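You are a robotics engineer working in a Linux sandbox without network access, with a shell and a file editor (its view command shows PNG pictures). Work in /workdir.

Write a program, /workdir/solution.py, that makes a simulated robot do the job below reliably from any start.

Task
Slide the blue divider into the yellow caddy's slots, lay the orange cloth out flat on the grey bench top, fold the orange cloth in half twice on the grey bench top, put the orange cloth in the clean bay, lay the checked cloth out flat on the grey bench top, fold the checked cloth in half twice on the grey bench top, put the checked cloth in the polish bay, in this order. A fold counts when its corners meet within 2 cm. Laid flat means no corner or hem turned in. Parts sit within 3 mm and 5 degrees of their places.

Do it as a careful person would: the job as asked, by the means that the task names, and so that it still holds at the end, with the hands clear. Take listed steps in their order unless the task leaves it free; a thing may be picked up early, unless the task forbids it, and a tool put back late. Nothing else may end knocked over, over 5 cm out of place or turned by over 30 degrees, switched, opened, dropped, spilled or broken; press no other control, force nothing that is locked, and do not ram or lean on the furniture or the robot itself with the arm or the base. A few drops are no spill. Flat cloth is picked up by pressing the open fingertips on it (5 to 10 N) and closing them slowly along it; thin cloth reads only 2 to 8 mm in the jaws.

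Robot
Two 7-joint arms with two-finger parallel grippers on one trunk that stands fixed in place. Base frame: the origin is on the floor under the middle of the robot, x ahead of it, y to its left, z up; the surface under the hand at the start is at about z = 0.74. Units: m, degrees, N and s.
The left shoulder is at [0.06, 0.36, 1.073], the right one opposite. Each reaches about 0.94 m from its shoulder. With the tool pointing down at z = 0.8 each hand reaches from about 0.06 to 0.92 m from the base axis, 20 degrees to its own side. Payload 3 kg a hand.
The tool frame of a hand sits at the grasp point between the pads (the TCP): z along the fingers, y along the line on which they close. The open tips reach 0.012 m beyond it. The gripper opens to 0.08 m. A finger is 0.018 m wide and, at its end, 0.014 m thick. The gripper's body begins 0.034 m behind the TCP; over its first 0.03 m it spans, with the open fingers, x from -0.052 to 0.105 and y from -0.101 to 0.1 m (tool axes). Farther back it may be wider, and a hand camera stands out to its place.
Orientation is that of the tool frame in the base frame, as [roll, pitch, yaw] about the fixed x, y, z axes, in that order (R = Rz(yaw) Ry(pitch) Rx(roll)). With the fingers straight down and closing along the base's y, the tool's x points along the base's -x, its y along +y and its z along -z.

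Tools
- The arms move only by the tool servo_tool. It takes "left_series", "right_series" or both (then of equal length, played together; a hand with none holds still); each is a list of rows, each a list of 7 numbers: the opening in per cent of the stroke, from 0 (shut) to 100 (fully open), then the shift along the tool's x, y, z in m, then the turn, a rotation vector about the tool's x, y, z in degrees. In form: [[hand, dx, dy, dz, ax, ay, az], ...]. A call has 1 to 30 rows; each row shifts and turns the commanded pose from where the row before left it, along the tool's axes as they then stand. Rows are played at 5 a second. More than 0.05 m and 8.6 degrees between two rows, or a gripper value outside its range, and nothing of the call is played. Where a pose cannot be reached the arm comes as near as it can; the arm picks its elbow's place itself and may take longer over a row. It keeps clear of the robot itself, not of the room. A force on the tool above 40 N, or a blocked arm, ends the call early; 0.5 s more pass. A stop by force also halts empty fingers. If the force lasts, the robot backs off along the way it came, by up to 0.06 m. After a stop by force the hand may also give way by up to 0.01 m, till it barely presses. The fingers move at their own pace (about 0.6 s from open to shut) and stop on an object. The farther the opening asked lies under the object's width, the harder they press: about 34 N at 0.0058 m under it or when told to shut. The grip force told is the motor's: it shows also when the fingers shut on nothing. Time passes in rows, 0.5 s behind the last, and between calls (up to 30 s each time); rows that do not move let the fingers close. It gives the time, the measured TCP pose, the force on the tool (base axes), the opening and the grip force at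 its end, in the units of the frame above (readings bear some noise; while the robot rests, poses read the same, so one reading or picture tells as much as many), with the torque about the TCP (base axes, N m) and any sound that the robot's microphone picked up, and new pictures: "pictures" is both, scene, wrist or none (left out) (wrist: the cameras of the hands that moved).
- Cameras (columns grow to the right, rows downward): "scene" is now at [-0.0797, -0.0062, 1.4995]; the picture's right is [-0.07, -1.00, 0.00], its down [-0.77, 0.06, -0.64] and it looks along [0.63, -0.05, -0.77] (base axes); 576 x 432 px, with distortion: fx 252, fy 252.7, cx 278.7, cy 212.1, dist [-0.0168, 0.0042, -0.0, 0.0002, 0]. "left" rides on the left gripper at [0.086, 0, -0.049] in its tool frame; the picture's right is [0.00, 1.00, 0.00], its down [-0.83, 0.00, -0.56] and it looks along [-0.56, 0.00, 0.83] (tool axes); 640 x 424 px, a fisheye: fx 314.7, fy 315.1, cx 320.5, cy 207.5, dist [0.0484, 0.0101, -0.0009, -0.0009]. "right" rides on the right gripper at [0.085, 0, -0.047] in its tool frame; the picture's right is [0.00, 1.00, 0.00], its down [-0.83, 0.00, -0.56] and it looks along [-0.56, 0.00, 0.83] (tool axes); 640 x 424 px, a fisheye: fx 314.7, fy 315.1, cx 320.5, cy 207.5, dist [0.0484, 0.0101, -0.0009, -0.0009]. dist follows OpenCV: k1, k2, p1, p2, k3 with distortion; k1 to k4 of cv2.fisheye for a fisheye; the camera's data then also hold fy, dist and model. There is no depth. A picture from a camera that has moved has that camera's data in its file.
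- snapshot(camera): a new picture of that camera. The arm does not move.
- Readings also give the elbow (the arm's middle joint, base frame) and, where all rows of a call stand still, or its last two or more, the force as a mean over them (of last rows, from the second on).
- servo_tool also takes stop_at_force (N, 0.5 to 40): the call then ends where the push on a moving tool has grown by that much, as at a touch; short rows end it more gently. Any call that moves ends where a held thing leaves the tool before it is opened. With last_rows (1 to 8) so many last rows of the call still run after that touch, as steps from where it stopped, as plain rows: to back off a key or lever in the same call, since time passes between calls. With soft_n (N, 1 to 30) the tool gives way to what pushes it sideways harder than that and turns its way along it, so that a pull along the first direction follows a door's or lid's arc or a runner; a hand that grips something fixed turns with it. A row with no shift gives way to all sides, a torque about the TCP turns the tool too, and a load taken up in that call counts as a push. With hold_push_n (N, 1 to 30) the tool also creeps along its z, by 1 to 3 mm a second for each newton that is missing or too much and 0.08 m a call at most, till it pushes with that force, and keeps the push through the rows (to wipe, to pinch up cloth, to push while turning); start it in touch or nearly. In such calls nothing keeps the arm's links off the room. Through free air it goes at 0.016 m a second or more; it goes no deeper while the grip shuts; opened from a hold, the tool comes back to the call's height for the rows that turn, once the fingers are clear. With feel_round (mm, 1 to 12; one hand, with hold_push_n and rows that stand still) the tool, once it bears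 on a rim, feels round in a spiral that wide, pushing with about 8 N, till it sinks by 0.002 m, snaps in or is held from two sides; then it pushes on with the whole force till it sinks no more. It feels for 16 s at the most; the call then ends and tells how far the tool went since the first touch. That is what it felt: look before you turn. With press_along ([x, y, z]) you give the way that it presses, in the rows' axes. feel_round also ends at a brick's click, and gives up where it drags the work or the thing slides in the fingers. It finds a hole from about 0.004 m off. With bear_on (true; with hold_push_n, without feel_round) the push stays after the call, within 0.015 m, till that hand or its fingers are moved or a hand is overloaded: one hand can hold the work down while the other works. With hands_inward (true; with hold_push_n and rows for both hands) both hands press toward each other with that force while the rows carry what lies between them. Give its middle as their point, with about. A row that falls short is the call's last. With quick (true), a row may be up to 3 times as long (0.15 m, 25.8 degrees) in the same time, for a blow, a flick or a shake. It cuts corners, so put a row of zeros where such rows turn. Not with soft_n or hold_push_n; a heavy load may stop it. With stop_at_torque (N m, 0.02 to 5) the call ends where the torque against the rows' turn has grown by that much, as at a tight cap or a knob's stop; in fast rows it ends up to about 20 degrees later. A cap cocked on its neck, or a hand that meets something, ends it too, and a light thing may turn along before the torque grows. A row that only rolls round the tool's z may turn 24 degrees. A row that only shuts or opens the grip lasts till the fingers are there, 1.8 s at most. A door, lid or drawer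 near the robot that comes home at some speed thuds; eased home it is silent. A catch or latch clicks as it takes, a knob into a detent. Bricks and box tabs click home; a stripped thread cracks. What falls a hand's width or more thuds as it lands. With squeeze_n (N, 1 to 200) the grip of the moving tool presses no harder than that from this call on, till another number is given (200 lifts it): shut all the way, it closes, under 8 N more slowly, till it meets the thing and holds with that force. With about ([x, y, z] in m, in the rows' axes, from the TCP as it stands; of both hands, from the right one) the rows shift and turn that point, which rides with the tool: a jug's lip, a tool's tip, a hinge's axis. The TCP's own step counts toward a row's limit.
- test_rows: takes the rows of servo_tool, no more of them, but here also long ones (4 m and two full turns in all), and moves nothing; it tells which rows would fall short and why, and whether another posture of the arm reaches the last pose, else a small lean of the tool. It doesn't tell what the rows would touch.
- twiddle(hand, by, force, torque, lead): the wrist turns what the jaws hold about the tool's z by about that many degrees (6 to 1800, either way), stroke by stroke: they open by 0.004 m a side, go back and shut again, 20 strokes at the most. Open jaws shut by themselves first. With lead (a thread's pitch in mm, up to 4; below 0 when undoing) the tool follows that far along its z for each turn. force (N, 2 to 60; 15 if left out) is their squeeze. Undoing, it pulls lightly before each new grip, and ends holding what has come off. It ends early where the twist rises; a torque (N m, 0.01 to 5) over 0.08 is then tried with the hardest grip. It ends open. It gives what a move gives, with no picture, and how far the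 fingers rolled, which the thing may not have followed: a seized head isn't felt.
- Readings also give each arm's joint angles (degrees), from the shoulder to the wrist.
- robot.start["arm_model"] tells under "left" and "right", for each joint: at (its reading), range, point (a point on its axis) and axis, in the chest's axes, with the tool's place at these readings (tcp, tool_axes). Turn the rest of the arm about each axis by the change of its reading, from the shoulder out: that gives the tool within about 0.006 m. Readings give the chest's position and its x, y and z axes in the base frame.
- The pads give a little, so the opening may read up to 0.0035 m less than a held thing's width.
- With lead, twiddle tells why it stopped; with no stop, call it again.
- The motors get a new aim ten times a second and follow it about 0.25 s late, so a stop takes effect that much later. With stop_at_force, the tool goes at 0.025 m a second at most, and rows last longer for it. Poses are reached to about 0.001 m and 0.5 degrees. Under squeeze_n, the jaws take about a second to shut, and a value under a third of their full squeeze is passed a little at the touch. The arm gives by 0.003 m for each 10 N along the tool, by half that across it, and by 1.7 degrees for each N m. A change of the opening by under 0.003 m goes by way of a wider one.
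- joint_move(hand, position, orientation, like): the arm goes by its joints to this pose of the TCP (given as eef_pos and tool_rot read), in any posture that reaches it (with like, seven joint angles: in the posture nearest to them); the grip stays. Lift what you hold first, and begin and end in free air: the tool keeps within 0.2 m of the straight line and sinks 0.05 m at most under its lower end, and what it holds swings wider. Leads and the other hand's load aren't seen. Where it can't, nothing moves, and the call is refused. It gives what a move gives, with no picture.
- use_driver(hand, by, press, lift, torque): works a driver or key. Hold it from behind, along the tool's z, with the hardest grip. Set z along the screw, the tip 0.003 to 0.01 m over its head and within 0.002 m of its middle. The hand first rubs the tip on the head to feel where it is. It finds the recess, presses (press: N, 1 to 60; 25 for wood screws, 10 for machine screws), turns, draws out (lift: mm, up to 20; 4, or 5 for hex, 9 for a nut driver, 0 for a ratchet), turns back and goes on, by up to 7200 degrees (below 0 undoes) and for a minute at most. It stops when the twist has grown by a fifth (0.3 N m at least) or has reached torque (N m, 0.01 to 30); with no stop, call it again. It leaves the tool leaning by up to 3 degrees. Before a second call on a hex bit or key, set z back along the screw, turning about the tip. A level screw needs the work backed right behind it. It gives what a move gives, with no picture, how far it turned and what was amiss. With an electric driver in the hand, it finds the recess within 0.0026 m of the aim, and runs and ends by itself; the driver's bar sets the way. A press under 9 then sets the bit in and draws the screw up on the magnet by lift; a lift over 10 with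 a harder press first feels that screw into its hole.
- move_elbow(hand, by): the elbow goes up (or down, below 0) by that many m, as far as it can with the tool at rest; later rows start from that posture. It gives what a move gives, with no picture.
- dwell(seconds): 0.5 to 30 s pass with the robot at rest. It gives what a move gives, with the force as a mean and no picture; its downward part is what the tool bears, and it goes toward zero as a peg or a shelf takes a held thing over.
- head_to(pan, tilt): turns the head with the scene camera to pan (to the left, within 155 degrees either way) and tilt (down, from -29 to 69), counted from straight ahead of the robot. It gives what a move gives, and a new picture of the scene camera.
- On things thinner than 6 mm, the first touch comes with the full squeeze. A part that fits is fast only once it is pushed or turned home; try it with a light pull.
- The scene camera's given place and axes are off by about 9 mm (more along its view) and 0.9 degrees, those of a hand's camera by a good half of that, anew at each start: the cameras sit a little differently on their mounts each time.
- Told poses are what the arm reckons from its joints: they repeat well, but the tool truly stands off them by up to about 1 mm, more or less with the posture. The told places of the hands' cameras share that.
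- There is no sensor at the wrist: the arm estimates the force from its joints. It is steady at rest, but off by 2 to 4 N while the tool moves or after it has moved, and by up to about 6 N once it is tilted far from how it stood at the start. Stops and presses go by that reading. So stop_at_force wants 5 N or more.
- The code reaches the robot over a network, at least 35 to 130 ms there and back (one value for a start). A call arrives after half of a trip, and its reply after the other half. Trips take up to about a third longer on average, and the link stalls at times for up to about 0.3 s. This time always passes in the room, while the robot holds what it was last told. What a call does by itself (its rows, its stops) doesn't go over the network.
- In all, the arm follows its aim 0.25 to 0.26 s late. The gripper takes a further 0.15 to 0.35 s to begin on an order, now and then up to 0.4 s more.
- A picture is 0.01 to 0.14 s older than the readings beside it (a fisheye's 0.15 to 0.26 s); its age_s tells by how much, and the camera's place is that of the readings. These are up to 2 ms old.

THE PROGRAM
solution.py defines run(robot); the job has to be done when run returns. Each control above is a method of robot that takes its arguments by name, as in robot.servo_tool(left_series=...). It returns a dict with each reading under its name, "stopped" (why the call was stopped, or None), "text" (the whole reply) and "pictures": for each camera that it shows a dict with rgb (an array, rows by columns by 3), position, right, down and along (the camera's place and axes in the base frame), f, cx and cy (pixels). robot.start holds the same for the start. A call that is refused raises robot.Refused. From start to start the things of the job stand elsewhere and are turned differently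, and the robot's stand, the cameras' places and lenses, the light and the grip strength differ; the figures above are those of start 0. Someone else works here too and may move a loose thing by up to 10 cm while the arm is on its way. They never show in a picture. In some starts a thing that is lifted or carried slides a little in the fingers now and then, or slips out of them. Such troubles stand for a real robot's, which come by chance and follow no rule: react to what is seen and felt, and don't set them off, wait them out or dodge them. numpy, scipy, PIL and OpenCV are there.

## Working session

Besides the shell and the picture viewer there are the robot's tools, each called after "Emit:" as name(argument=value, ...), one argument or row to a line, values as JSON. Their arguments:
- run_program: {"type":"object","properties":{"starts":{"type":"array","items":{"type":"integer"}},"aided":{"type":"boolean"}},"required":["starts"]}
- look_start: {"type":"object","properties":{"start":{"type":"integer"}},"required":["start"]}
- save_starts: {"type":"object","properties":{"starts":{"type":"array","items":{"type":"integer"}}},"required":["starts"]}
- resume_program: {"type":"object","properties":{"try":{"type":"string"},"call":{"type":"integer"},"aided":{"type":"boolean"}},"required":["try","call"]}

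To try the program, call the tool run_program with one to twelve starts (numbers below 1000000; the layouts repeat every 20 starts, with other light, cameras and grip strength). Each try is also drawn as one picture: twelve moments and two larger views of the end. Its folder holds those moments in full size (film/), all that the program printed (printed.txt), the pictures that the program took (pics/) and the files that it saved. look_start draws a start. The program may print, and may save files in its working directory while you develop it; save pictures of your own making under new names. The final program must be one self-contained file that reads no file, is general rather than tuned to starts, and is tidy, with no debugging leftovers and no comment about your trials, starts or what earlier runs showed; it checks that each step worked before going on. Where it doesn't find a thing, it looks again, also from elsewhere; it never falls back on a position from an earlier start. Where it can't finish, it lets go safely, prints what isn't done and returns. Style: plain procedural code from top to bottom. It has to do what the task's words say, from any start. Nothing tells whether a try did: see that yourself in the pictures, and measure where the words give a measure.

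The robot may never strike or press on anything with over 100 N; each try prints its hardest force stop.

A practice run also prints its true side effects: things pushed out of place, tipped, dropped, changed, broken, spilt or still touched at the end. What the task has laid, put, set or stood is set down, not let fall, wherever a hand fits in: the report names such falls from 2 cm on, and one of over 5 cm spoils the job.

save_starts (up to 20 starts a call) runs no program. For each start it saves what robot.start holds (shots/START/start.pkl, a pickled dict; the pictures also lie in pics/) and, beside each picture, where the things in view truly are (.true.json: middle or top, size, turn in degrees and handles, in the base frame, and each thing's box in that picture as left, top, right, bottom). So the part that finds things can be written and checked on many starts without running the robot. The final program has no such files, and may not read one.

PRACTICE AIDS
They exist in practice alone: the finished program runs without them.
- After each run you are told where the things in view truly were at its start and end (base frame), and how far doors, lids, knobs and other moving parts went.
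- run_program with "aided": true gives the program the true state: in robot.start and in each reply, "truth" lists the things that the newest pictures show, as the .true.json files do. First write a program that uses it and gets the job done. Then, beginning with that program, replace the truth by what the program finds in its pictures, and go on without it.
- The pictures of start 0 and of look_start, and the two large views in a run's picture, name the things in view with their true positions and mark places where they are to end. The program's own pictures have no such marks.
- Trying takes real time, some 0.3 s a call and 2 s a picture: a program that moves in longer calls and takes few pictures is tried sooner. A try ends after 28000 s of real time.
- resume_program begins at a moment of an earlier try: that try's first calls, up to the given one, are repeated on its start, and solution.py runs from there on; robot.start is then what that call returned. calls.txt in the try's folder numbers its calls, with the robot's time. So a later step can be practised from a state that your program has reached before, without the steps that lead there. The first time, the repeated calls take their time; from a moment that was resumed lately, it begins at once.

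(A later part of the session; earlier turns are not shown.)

View /workdir/view/m.png

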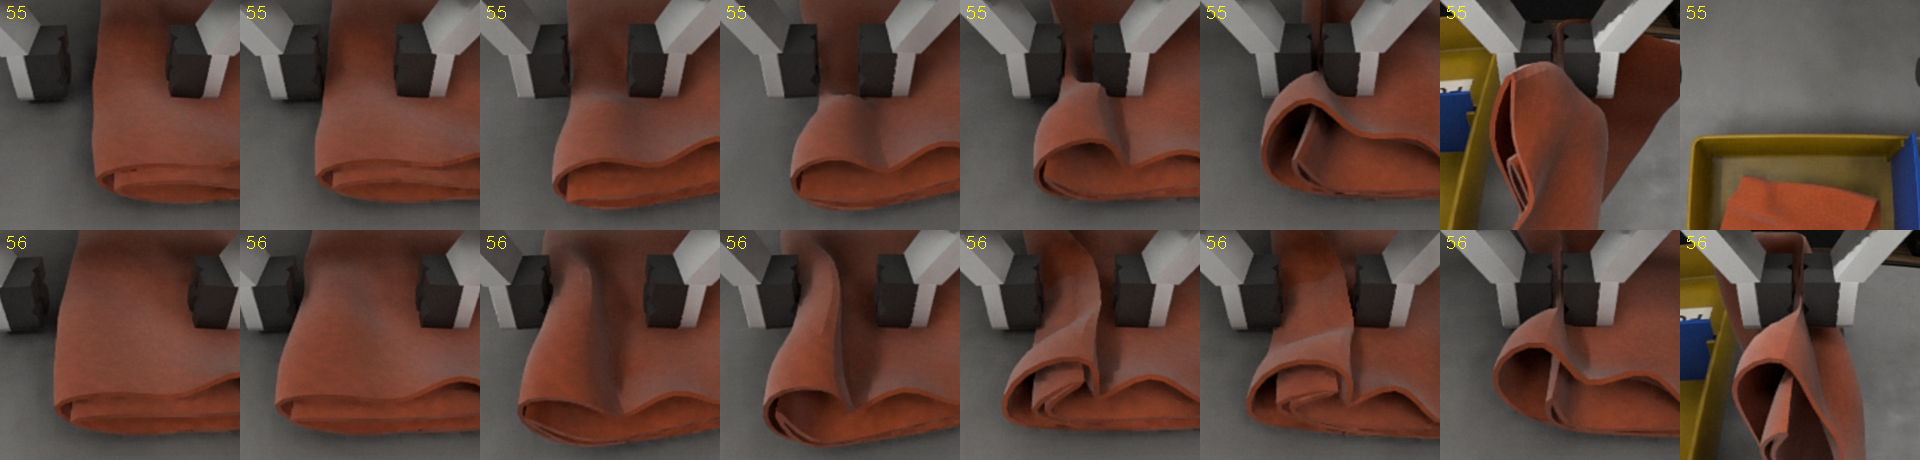

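```bash
cd /workdir; ls; wc -l src/*; cat src/10_motion.py
```

```text
__pycache__
build.sh
dev
pics
runs
shots
solution.py
src
start0
view
  185 src/10_motion.py
  322 src/20_vision.py
  145 src/30_divider.py
  134 src/40_cloth.py
  143 src/50_handling.py
  220 src/60_flat.py
  213 src/70_fold.py
   28 src/90_run.py
 1390 total
import cv2
import numpy as np
from scipy.optimize import least_squares
from scipy.spatial.transform import Rotation

# Measures of the bench, the parts and the hands (m).
BENCH = 0.74
FLOOR = BENCH + 0.004
CADDY = np.array([0.3793, 0.1995, 0.054])
LABEL = np.array([0.0402, 0.12, 0.0])
BAY = 0.095
DIVIDER = np.array([0.189, 0.004, 0.067])
OFF_MIDDLE = 0.022
CLOTH = 0.274
TIP = 0.012
FINGER = 0.018
STROKE = 0.08
PRESS = 0.0022
PINCH = 0.04
LENS = np.array([0.086, 0.0, -0.049])
SHOULDER = {"left": np.array([0.06, 0.36]), "right": np.array([0.06, -0.36])}
MID_HEADING = {"left": -55.0, "right": 55.0}
HANDS = ("left", "right")

# Steps that fail are tried again until the robot's clock shows this many seconds.
PATIENCE = 3600

# What is known of the robot and the room during a run.
W = {}


# ---------------------------------------------------------------- moving
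# A pose is [x, y, z, heading, lean, roll]. With no lean or roll the fingers point
# down, close across the heading, and the hand's camera looks along the heading.

def unit(v):
    return v / np.linalg.norm(v)


def bearing(v):
    return np.degrees(np.arctan2(v[1], v[0]))


def toward(heading):
    return np.array([np.cos(np.radians(heading)), np.sin(np.radians(heading))])


def wrap(angle, middle, span=360.0):
    return (angle - middle + span / 2) % span - span / 2 + middle


def spin(heading):
    return Rotation.from_euler("z", heading, degrees=True).as_matrix()


def tool_axes(p):
    return Rotation.from_euler("ZYX", [p[3], -p[4], p[5]], degrees=True).as_matrix() * [-1, 1, -1]


def pose(hand):
    axes = Rotation.from_euler("xyz", W["now"][hand + "_tool_rot"], degrees=True).as_matrix()
    heading, pitch, roll = Rotation.from_matrix(axes * [-1, 1, -1]).as_euler("ZYX", degrees=True)
    return np.array([*W["now"][hand + "_eef_pos"], wrap(heading, MID_HEADING[hand]), -pitch, roll])


def poses(hands):
    return {hand: pose(hand) for hand in hands}


def above(xy, height, heading, lean=0.0, roll=0.0):
    """The pose with the fingertips this high over the bench."""
    under = TIP * np.cos(np.radians(lean)) + FINGER / 2 * abs(np.sin(np.radians(lean)))
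    return np.array([xy[0], xy[1], BENCH + under + height, heading, lean, roll])


def lens_at(x, y, z, heading, lean=-24.0):
    """The pose that brings the hand's camera to this place."""
    p = np.array([x, y, z, heading, lean, 0.0])
    p[:3] -= tool_axes(p) @ LENS
    return p


def raised(p, by):
    return p + [0, 0, by, 0, 0, 0]


def play(paths, openings=None, pressing=False, **options):
    """Plays up to 30 poses a hand, one to a row. With no openings for the rows, those in W["opening"] hold.

    A pressing hand stays above its last pose, and its next rows count from that pose.
    """
    for hand, path in paths.items():
        last, rows = raised(pose(hand), -W["sunk"].pop(hand, 0.0)), []
        for i, p in enumerate(path):
            if openings is not None:
                W["opening"][hand] = float(openings[i])
            axes = tool_axes(last)
            turn = Rotation.from_matrix(axes.T @ tool_axes(p)).as_rotvec(degrees=True)
            rows.append([100 * W["opening"][hand] / STROKE, *(axes.T @ (p[:3] - last[:3])).tolist(), *turn.tolist()])
            last = p
        options[hand + "_series"] = rows
    W["now"] = W["robot"].servo_tool(**options)
    if pressing and not W["now"]["stopped"]:
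        W["sunk"].update({hand: np.clip(pose(hand)[2] - path[-1][2], 0, 0.008) for hand, path in paths.items()})
    return W["now"]["stopped"]


def move(ways, step=0.042, rest=0, **options):
    """Takes each hand through its poses, the hands in step. True if all arrive."""
    ways = {hand: np.atleast_2d(way) for hand, way in ways.items()}
    paths = {hand: [pose(hand)] for hand in ways}
    for i in range(max(len(way) for way in ways.values())):
        legs = {hand: way[min(i, len(way) - 1)] - paths[hand][-1] for hand, way in ways.items()}
        count = max(max(np.linalg.norm(d[:3]) / step, np.abs(d[3:]).sum() / 8.4) for d in legs.values())
        count = max(1, int(np.ceil(count)))
        for hand, d in legs.items():
            paths[hand] += [paths[hand][-1] + d * (k + 1) / count for k in range(count)]
    paths = {hand: path[1:] + path[-1:] * rest for hand, path in paths.items()}
    lead = next(iter(paths))
    while paths[lead]:
        part = {hand: path[:30] for hand, path in paths.items()}
        stopped, done = play(part, **options), 30
        off = [np.abs(pose(hand) - path[-1]) for hand, path in part.items()]
        if stopped and "left the tool" in stopped and held(ways):
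            # A thick pinch of cloth has only settled in the fingers.
            done = max(1, np.argmin([np.abs(p - pose(lead))[:3].sum() for p in part[lead]]))
        elif stopped or max(max(d[:3].max() / 0.008, d[3:].max() / 4) for d in off) > 1:
            if not (stopped and "as much as" in stopped): log("   SHORT", np.round(off, 3).tolist(), W["now"]["text"].split("\n")[-1][:250])  #DEV
            return False
        paths = {hand: path[done:] for hand, path in paths.items()}
    return True


def grip(hands, opening, rows=1, **options):
    """Sets the opening of these hands, which stand still."""
    for hand in hands:
        W["opening"][hand] = opening
    return play({hand: [pose(hand)] * rows for hand in hands}, **options)


def width(hand):
    return W["now"][hand + "_grip_width"]


def held(hands):
    return all(0.0012 < width(hand) < 0.02 for hand in hands)


def let_go(hands, opening=0.035, away=(0, 0, 0.06)):
    grip(hands, opening)
    move({hand: pose(hand) + [*away, 0, 0, 0] for hand in hands}, step=0.025)


def straighten(hand):
    """Swings the elbow back over the line from the shoulder to the hand, away from the wall."""
    p, q = pose(hand), W["now"][hand + "_joint angles"]
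    aim, mirror = bearing(p[:2] - SHOULDER[hand]), -1 if hand == "left" else 1
    like = [mirror * aim, q[1], 0.0, q[3], 0.0, q[5], mirror * (aim - p[3])]
    log("   straighten", hand, q)  #DEV
    try:
        W["now"] = W["robot"].joint_move(hand=hand, position=p[:3].tolist(), orientation=W["now"][hand + "_tool_rot"], like=[float(a) for a in like])
    except W["robot"].Refused:
        log("   REFUSED")  #DEV
        pass


def travel(goals, height=0.10, **options):
    """Brings free hands to their goals, the fingertips at least this high on the way."""
    ways, level = {}, BENCH + TIP + height
    for hand, goal in goals.items():
        if abs(W["now"][hand + "_joint angles"][2]) > {"left": 45, "right": 18}[hand]:
            move({hand: raised(pose(hand), max(0, level - pose(hand)[2]))})
            straighten(hand)
        way = np.atleast_2d(goal)
        start = pose(hand)
        ways[hand] = [raised(start, max(0, level - start[2])), raised(way[0], max(0, level - way[0][2])), *way]
    return move(ways, **options)


def resting(hand):
    """Where a hand waits, out of the other's way."""
    y = W["caddy"][1]
    return above([0.52, y - 0.04], 0.16, -90) if hand == "left" else above([0.60, y - 0.56], 0.20, 80)
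```

```bash
cd /workdir; cat src/50_handling.py src/70_fold.py src/90_run.py
```

```text
# ---------------------------------------------------------------- handling cloth
# A hold is (place, heading, lean); holds come in a dict by hand.

def lane():
    """The y along which the left hand lays cloth down, clear of the caddy."""
    return W["caddy"][1] - 0.255


def free_at(hand, xy, heading, lean=0.0):
    """Whether the hand reaches the bench there, clear of the wall and the caddy."""
    reach = np.linalg.norm(xy - 0.2 * np.sin(np.radians(lean)) * toward(heading) - SHOULDER[hand])
    if not 0.30 < reach < 0.805 or abs(heading - MID_HEADING[hand]) > 125 or xy[0] < W["front"] + 0.02:
        return False
    body = [[a, b] for a in (-0.112, -0.03, 0.052) for b in (-0.10, -0.05, 0, 0.05, 0.10) if a > -0.1 or abs(b) < 0.06]
    body = xy + np.array(body) @ spin(heading)[:2, :2].T
    return body[:, 1].min() > W["wall"] + 0.015 and (np.abs(by_caddy(body)) - CADDY[:2] / 2).max(1).min() > 0.003


def leans(gap):
    """How far the left and the right hand lean apart to keep their wrists clear, with the fingers this far apart."""
    both = max(0.205 - gap, 0) / 0.2
    left = max(both / 2, min(both, 0.26))
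    return np.degrees(np.arcsin([left, both - left]))


def spot_near(outline, tip, heading, fingers):
    """The place on the cloth nearest to one of its tips; with fingers, both open fingertips stand on the cloth there."""
    grid = tip + np.mgrid[-0.045:0.046:0.003, -0.045:0.046:0.003].reshape(2, -1).T
    finger = (PINCH / 2 + 0.007) * toward(heading + 90)
    lack = 4 * (0.014 - depth_in(outline, grid)).clip(0)
    for side in (-1, 1):
        lack += 1.25 * fingers * (0.004 - depth_in(outline, grid + side * finger)).clip(0)
    return grid[np.argmin(np.linalg.norm(grid - tip, axis=1) + lack)]


def pair_holds(a, b):
    """Holds for both hands at these places, the fingers closing across the line between them; None if out of reach."""
    left, right = (a, b) if a[1] > b[1] else (b, a)
    heading, gap = bearing(right - left), np.linalg.norm(right - left)
    if gap < 0.09 or not bearing(left - SHOULDER["left"]) - 118 < heading < bearing(right - SHOULDER["right"]) - 60:
        return None
    holds = {"left": (left, heading, leans(gap)[0]), "right": (right, heading + 180, leans(gap)[1])}
    return holds if all(free_at(hand, *holds[hand]) for hand in HANDS) else None


def tip_holds(outline, a, b, fingers):
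    return pair_holds(*(spot_near(outline, tip, bearing(b - a), fingers) for tip in (a, b)))


def gap_of(holds):
    return np.linalg.norm(holds["left"][0] - holds["right"][0])


def touch(holds, opening, level=0.0):
    """Sets the open fingertips on the cloth, which lies at this level over the bench. Arms in each other's way lean farther apart."""
    for hand in holds:
        W["opening"][hand] = opening
    for spare in (0, 3, 6):
        ways = {hand: [above(xy, level + height, heading, min(lean + spare, 20), *roll) for height in (0.07, 0.025, 0.009, 0.004, 0.001)]
                for hand, (xy, heading, lean, *roll) in holds.items()}
        if travel({hand: ways[hand][:2] if hand in ways else resting(hand) for hand in HANDS}, height=0.07 + level):
            move({hand: way[2:] for hand, way in ways.items()}, step=0.009, rest=1)
            say("touch", holds)  #DEV
            return True
        if W["now"]["stopped"]:
            break
    return False


def gather(start, opening, press, pinned=(0.0, 0.0), stride=0.005):
    """Closes the fingers slowly along the cloth, pressing this far below the start. With pinned, the finger on that side stays put."""
    gap = opening
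    for _ in range(4):
        gaps = [gap, *np.linspace(gap, 0, int(gap / stride) + 2), 0, 0]
        creep = [np.array([*np.multiply(pinned, opening - g) / 2, -press - 0.0002 * (i % 2), 0, 0, 0]) for i, g in enumerate([gap, *gaps[:-1]])]
        if not play({hand: [p + shift for shift in creep] for hand, p in start.items()}, gaps, True, squeeze_n=30):
            break
        gap, press = min(gap, max(width(hand) for hand in start)), 0.8 * press
    say("pinch", start)  #DEV


def pinch(holds, opening, press=PRESS, pinned=(0.0, 0.0), level=0.0):
    """Presses the open fingertips on the cloth and closes them. True if each hand has some."""
    if not touch(holds, opening, level):
        return False
    gather(poses(holds), opening, press, pinned)
    if held(holds):
        return True
    let_go(holds)
    return False


def slide(holds, shift, turn=0.0):
    """Draws the cloth along the bench under the pressing fingertips, and turns it about their middle."""
    if touch(holds, 0.02):
        down = {hand: raised(pose(hand), -0.7 * PRESS) for hand in holds}
        middle = np.mean([p[:2] for p in down.values()], axis=0)
        move({hand: [np.array([*(middle + t * shift + spin(t * turn)[:2, :2] @ (p[:2] - middle)), p[2], p[3] + t * turn, *p[4:]])
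                     for t in np.linspace(-0.06, 1, 18).clip(0) ** 1.7] for hand, p in down.items()}, step=0.03, rest=1, pressing=True)
        say("slid", holds)  #DEV
        move({hand: raised(pose(hand), 0.03) for hand in holds}, step=0.015)


def abreast(gap, x, y, height, tilt=0.0, heading=-90.0):
    """Poses for both hands side by side, the left one at x, y; with tilt the fingers point toward the robot."""
    return {"left": above([x, y], height, heading, leans(gap)[0], -tilt),
            "right": above([x, y] + gap * toward(heading), height, heading + 180, leans(gap)[1], tilt)}


def carry(gap, course, **options):
    """Takes both hands side by side through a course. True if they still hold the cloth."""
    return move({hand: [abreast(gap, *stop)[hand] for stop in course] for hand in HANDS}, **options) and held(HANDS)


def hoist(starts, *heights):
    """Lifts the hands to these heights over their starts; two hands lean a little apart as they rise."""
    apart = np.array([0, 0, 0, 0, 4 * (len(starts) - 1), 0])
    return move({hand: [raised(p, height) + apart for height in heights] for hand, p in starts.items()}, step=0.025) and held(starts)


def set_down(hands):
    """Brings whatever the hands still hold back over the bench, lowers it and lets go."""
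    say("SET DOWN", hands)  #DEV
    if any(held([hand]) for hand in hands):
        inward = max(0.0, W["front"] + 0.25 - min(pose(hand)[0] for hand in hands))
        upright = {hand: pose(hand) * [1, 1, 1, 1, 1, 0] + [inward, 0, 0.02, 0, 0, 0] for hand in hands}
        move({hand: [p, above(p[:2], 0.03, *p[3:])] for hand, p in upright.items()}, step=0.03)
    let_go(hands)


def draw_in(gap, length, course, away=(0, 0, 0.06)):
    """Lets the held cloth down before the bench's edge and draws it in over that edge, which smooths it."""
    out, y, lean = W["front"] - 0.035, lane(), leans(gap)[0]
    fine = carry(gap, [(out, y, length, 45 - 0.8 * lean), (out, y, 0.045 + 0.0006 * lean, 45 - 0.8 * lean)], rest=1)
    say("out")  #DEV
    if fine and carry(gap, course, step=0.025):
        say("laid")  #DEV
        let_go(HANDS, 0.03, away)
        return True
    set_down(HANDS)
    return False


# ---------------------------------------------------------------- folding and putting away
# A fold is made by lifting the cloth along its middle, so that it hangs in two halves, and laying it down again.

def crease_holds(corners, insets=(0.018, 0.018), beyond=0.0):
    """Holds for both hands near the middles of the left and the right side."""
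    left, right = (corners[0] + corners[3]) / 2, (corners[1] + corners[2]) / 2
    inward, ahead = unit(right - left), beyond * unit(corners[0] - corners[3])
    return pair_holds(left + insets[0] * inward + ahead, right - insets[1] * inward + ahead)


def clean_ridge(hands, opening, least):
    """Whether the hands hold a clean ridge. One that lacks a layer or is crumpled is smoothed out again."""
    if all(least < width(hand) < 0.0055 for hand in hands):
        return True
    play({hand: [raised(pose(hand), -0.002 - 0.0002 * (i % 2)) for i in range(10)] for hand in hands}, np.linspace(0.01, opening + 0.014, 10), True)
    move({hand: raised(pose(hand), 0.03) for hand in HANDS}, step=0.01)
    log("RESTORED")  #DEV
    return False


def lift_flat(holds):
    """Pinches the flat cloth into a ridge and lifts it by that. True if both hands have it."""
    opening = 0.043 + W["chance"].uniform(-0.001, 0.001)
    if not pinch(holds, opening):
        return False
    cl(W["name"], "gathered", "left")  #DEV
    if not clean_ridge(HANDS, opening, 0.0015):
        return False
    if hoist(poses(HANDS), CLOTH / 2):
        say("hoisted")  #DEV
        return True
    set_down(HANDS)
    return False


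def lift_strip(holds):
    """Lifts the halved cloth along its middle. True if both hands have it.

    Pressing on the hems would take the upper one alone. So the right hand pinches the crease and draws it along,
    till both hems rise in a loop between the left hand's fingers.
    """
    opening = 0.044 + W["chance"].uniform(-0.001, 0.001)
    if not holds or not touch(holds, opening):
        return False
    start, onward = poses(HANDS), np.array([*toward(holds["left"][1]), 0, 0, 0, 0])
    aloft = {"left": raised(start["left"], 0.004), "right": raised(start["right"], 0.025)}
    W["opening"]["left"] = 0.04
    move({"left": aloft["left"]})
    gather({"right": start["right"]}, opening, 0.005)
    cl(W["name"], "gathered", "left")  #DEV
    if not clean_ridge(["right"], opening, 0.0028):
        return False
    for leg in ((0.0, 0.03), (0.03, 0.043), (0.043, 0.056)):
        W["opening"]["left"] = 0.04
        move({hand: [p + way * onward for way in leg] for hand, p in aloft.items()}, step=0.012, rest=1)
        say("dragged"); cl(W["name"], "dragged", "left")  #DEV
        gather({"left": aloft["left"] + leg[1] * onward}, 0.04, 0.0, stride=0.008)
        cl(W["name"], "closed", "left")  #DEV
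        if width("left") > 0.0029:
            break
    if held(HANDS) and hoist({hand: p + leg[1] * onward for hand, p in start.items()}, 0.06, CLOTH / 2):
        say("hoisted"); cl(W["name"], "hang", "left")  #DEV
        return True
    set_down(HANDS)
    return False


def folded(outline, size, ahead, slack):
    """The corners of the cloth, if it lies as a rectangle of this size with its layers on each other within the slack."""
    if outline is None:
        return None
    corners, blunt, stray = measure(outline, size, ahead)
    excess = sides_of(corners) - np.tile(size[::-1], 2)
    fine = (excess < np.tile(slack[::-1], 2)).all() and excess.min() > -0.016 and blunt < 0.014 and stray < 0.011
    log("FOLDED", fine, "blunt %.0f stray %.0f" % (1000 * blunt, 1000 * stray), "quad", np.round(1000 * sides_of(corners)), "PAIRS", pairs(W["name"]))  #DEV
    return corners if fine else None


def as_strip(name):
    return folded(look_at(name), np.array([CLOTH, CLOTH / 2]), 35, [0.014, 0.006])


def fold_first(name, corners):
    """Halves the flat cloth and leaves it aslant, so that both hands reach across it. Gives its corners."""
    holds = crease_holds(corners, beyond=0.002)
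    if not holds or not lift_flat(holds):
        return None
    gap, course = gap_of(holds), []
    pivot = np.array([max(W["front"] + 0.10, 0.435), lane() - gap - 0.02])
    for turn, height in ((0, 0.025), (18, 0.015), (36, 0.012), (55, 0.01)):
        spot = pivot + (gap + 0.02) * toward(90 - turn)
        too_far = max(0.0, np.linalg.norm(spot - SHOULDER["left"]) - 0.785)
        course.append((*spot, height, -np.degrees(too_far / 0.2), -90 - turn))
    W["seen"][name] = pivot + [0.08, 0.13]
    return as_strip(name) if draw_in(gap, CLOTH / 2, course) else None


def fold_second(name, corners):
    """Halves the cloth again, across its first crease. Gives its corners: the hems lie left and near."""
    end = max(W["front"] + 0.17, 0.45)
    for _ in range(4):
        holds = crease_holds(corners, (0.024, 0.01))
        if lift_strip(holds):
            W["seen"][name] = np.array([end - 0.05, lane() - gap_of(holds) / 2])
            if not draw_in(gap_of(holds), CLOTH / 2, [(end - 0.06, lane(), 0.04, 33), (end, lane(), 0.028, 33)], (0.05, 0, 0.04)):
                return None
            return folded(look_at(name), np.full(2, CLOTH / 2), 0, [0.008, 0.014])
        corners = as_strip(name)
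        if corners is None:
            return None
    return None


def crease_near(edge, inward):
    """Where the folded cloth begins near this point of its edge, as it shows between the left hand's fingers."""
    picture, across = photo("left"), np.arange(-0.011, 0.012, 0.00025)
    points = edge + np.linspace(-0.018, 0.018, 37)[:, None, None] * toward(bearing(inward) + 90) + across[:, None] * inward
    colour = sample(picture["rgb"], project(picture, np.insert(points, 2, BENCH + 0.004, axis=2))).mean(0)
    tint = colour / colour.sum(1, keepdims=True)
    change = np.linalg.norm(tint - np.median(tint[:12], axis=0), axis=1)
    foot = np.argmax(change > max(0.012, 0.12 * change.max()))
    return edge + across[np.argmax(change > 0.5 * change[foot:foot + 10].max())] * inward


def take_folded(name, corners):
    """Pins the folded cloth with one fingertip and pushes its last crease up against that finger with the other.

    Gives the direction from that crease to the hems, if all layers are in the fingers.
    """
    for depth in (0.022, 0.024, 0.023):
        along, opening = unit(corners[1] - corners[0]), 0.036
        heading, edge = bearing(along), corners[0] + 0.043 * along
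        inward = toward(heading - 90)
        W["opening"]["left"] = opening
        travel({"left": above(edge, 0.025, heading), "right": resting("right")}, height=0.07, rest=2)
        spot = crease_near(edge, inward) + (depth - opening / 2) * inward
        log("crease shift %.1f" % (1000 * ((spot - edge) @ inward - depth + opening / 2)))  #DEV
        if pinch({"left": (spot, heading, 0.0, -1.5)}, opening, 0.003, inward):
            cl(name, "edge", "left")  #DEV
            if 0.0032 < width("left") < 0.0075:
                return inward
            let_go(["left"])
        corners = folded(look_at(name), np.full(2, CLOTH / 2), 0, [0.008, 0.014])
        if corners is None:
            return None
    return None


def stow(name, bay, corners):
    """Lays the folded cloth into its bay: it is drawn in over the caddy's rim, which keeps its layers together."""
    middle = W["bay"][bay]
    find_caddy(view_from("left", lens_at(*in_caddy(0), 1.15, -90)))
    inward = take_folded(name, corners)
    if inward is None:
        return False
    along, sense, length, start = middle + np.copysign(0.016, middle), -np.sign(middle), 0.12, pose("left")

    def over(across, height):
        return above(in_caddy(along, sense * across), height, W["caddy"][2] - 180 * (middle > 0))

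    peel = [above(start[:2] + part * length * inward, height, start[3]) for part, height in ((0.3, 0.65 * length), (0.7, length + 0.02))]
    if not (move({"left": peel}, step=0.02, rest=1) and held(["left"])):
        set_down(["left"])
        return False
    move({"left": [raised(pose("left"), 0.08), over(-0.165, length + 0.10), over(-0.165, length + 0.038)]}, step=0.03, rest=2)
    say("over bay", ["left"]); cl(name, "hang", "left")  #DEV
    arc = [over(-0.098 + (length - 0.018) * np.sin(a), CADDY[2] + (length - 0.018) * np.cos(a)) for a in (0, 0.4, 0.8, 1.2)]
    move({"left": [*arc, over(length - 0.095, 0.04), over(length - 0.066, 0.016)]}, step=0.015)
    say("in bay", ["left"])  #DEV
    grip(["left"], 0.035)
    move({"left": raised(pose("left"), 0.10)}, step=0.02)
    W["seen"][name] = in_caddy(middle)
    return stowed(name, bay)


def stowed(name, bay):
    """Looks whether the cloth lies folded, wholly inside its bay."""
    outline, _ = cloth_in(view_from("left", lens_at(*in_caddy(W["bay"][bay]), 1.05, -90)), name, 0.011)
    cl(name, "stowed")  #DEV
    if outline is None:
        return False
    points = by_caddy(outline) - [W["bay"][bay], 0]
    sides = np.array(cv2.minAreaRect(points.astype(np.float32))[1])
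    log("STOWED", np.round(1000 * sides), "out", np.round(1000 * np.abs(points).max(0)), "area %.2f" % (4 * area_of(outline) / CLOTH ** 2), "PAIRS", pairs(name))  #DEV
    return np.abs(points).max() < 0.103 and sides.max() < 0.149 and area_of(outline) > 0.78 * (CLOTH / 2) ** 2


def unfold(name):
    """Opens a badly folded cloth: a strip by its upper layer, a square by its corners. Gives the direction in which it trails."""
    outline = look_at(name)
    if outline is None or centre_of(outline)[1] > W["caddy"][1] - 0.13 or area_of(outline) > 0.62 * CLOTH ** 2:
        return None
    log("unfold %.2f" % (area_of(outline) / CLOTH ** 2))  #DEV
    if area_of(outline) < 0.42 * CLOTH ** 2:
        return draw_out(name, outline, own_corners(outline, rectangle_around(outline, np.full(2, CLOTH / 2)))[3:])
    tips = own_corners(outline, rectangle_around(outline, np.array([CLOTH, CLOTH / 2]), 35))
    lay_afresh(name, tips[3], tips[0], 0.055)
    return None


def put_away(name, bay):
    """Lays the cloth flat, folds it twice and stows it; after a step that fails it begins afresh."""
    W["name"] = name  #DEV
    corners = lay_flat(name, None)
    while corners is not None:
        for fold in (fold_first, fold_second):
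            log(fold.__name__.upper(), name, corners is not None)  #DEV
            corners = None if corners is None else fold(name, corners)
        if corners is not None and stow(name, bay, corners):
            return True
        corners = lay_flat(name, unfold(name))
    return False

# ---------------------------------------------------------------- the job

def work():
    """Does the steps in their order. Gives what is left undone, if anything."""
    if not survey():
        return "everything: the caddy was not found"
    if not fit_divider():
        return "the divider and both cloths"
    say("DIVIDER DONE")  #DEV
    W["name"] = "checked"  #DEV
    clear_away("checked")
    if not put_away("orange", "clean"):
        return "the orange cloth and the checked cloth"
    say("ORANGE DONE")  #DEV
    if not put_away("checked", "polish"):
        return "the checked cloth"
    say("CHECKED DONE")  #DEV
    return None


def run(robot):
    robot = Spy(robot)  #DEV
    W.update(robot=robot, now=robot.start, sunk={}, seen={}, opening=dict.fromkeys(HANDS, STROKE), chance=np.random.default_rng(0),
             mount={camera: np.zeros(6) for camera in ("scene", *HANDS)}, divider=(np.zeros(3), np.eye(3)))
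    undone = work()
    if "caddy" in W:
        travel({hand: raised(resting(hand), 0.08) for hand in HANDS})
    print("Not done: " + undone if undone else "Done.")
```

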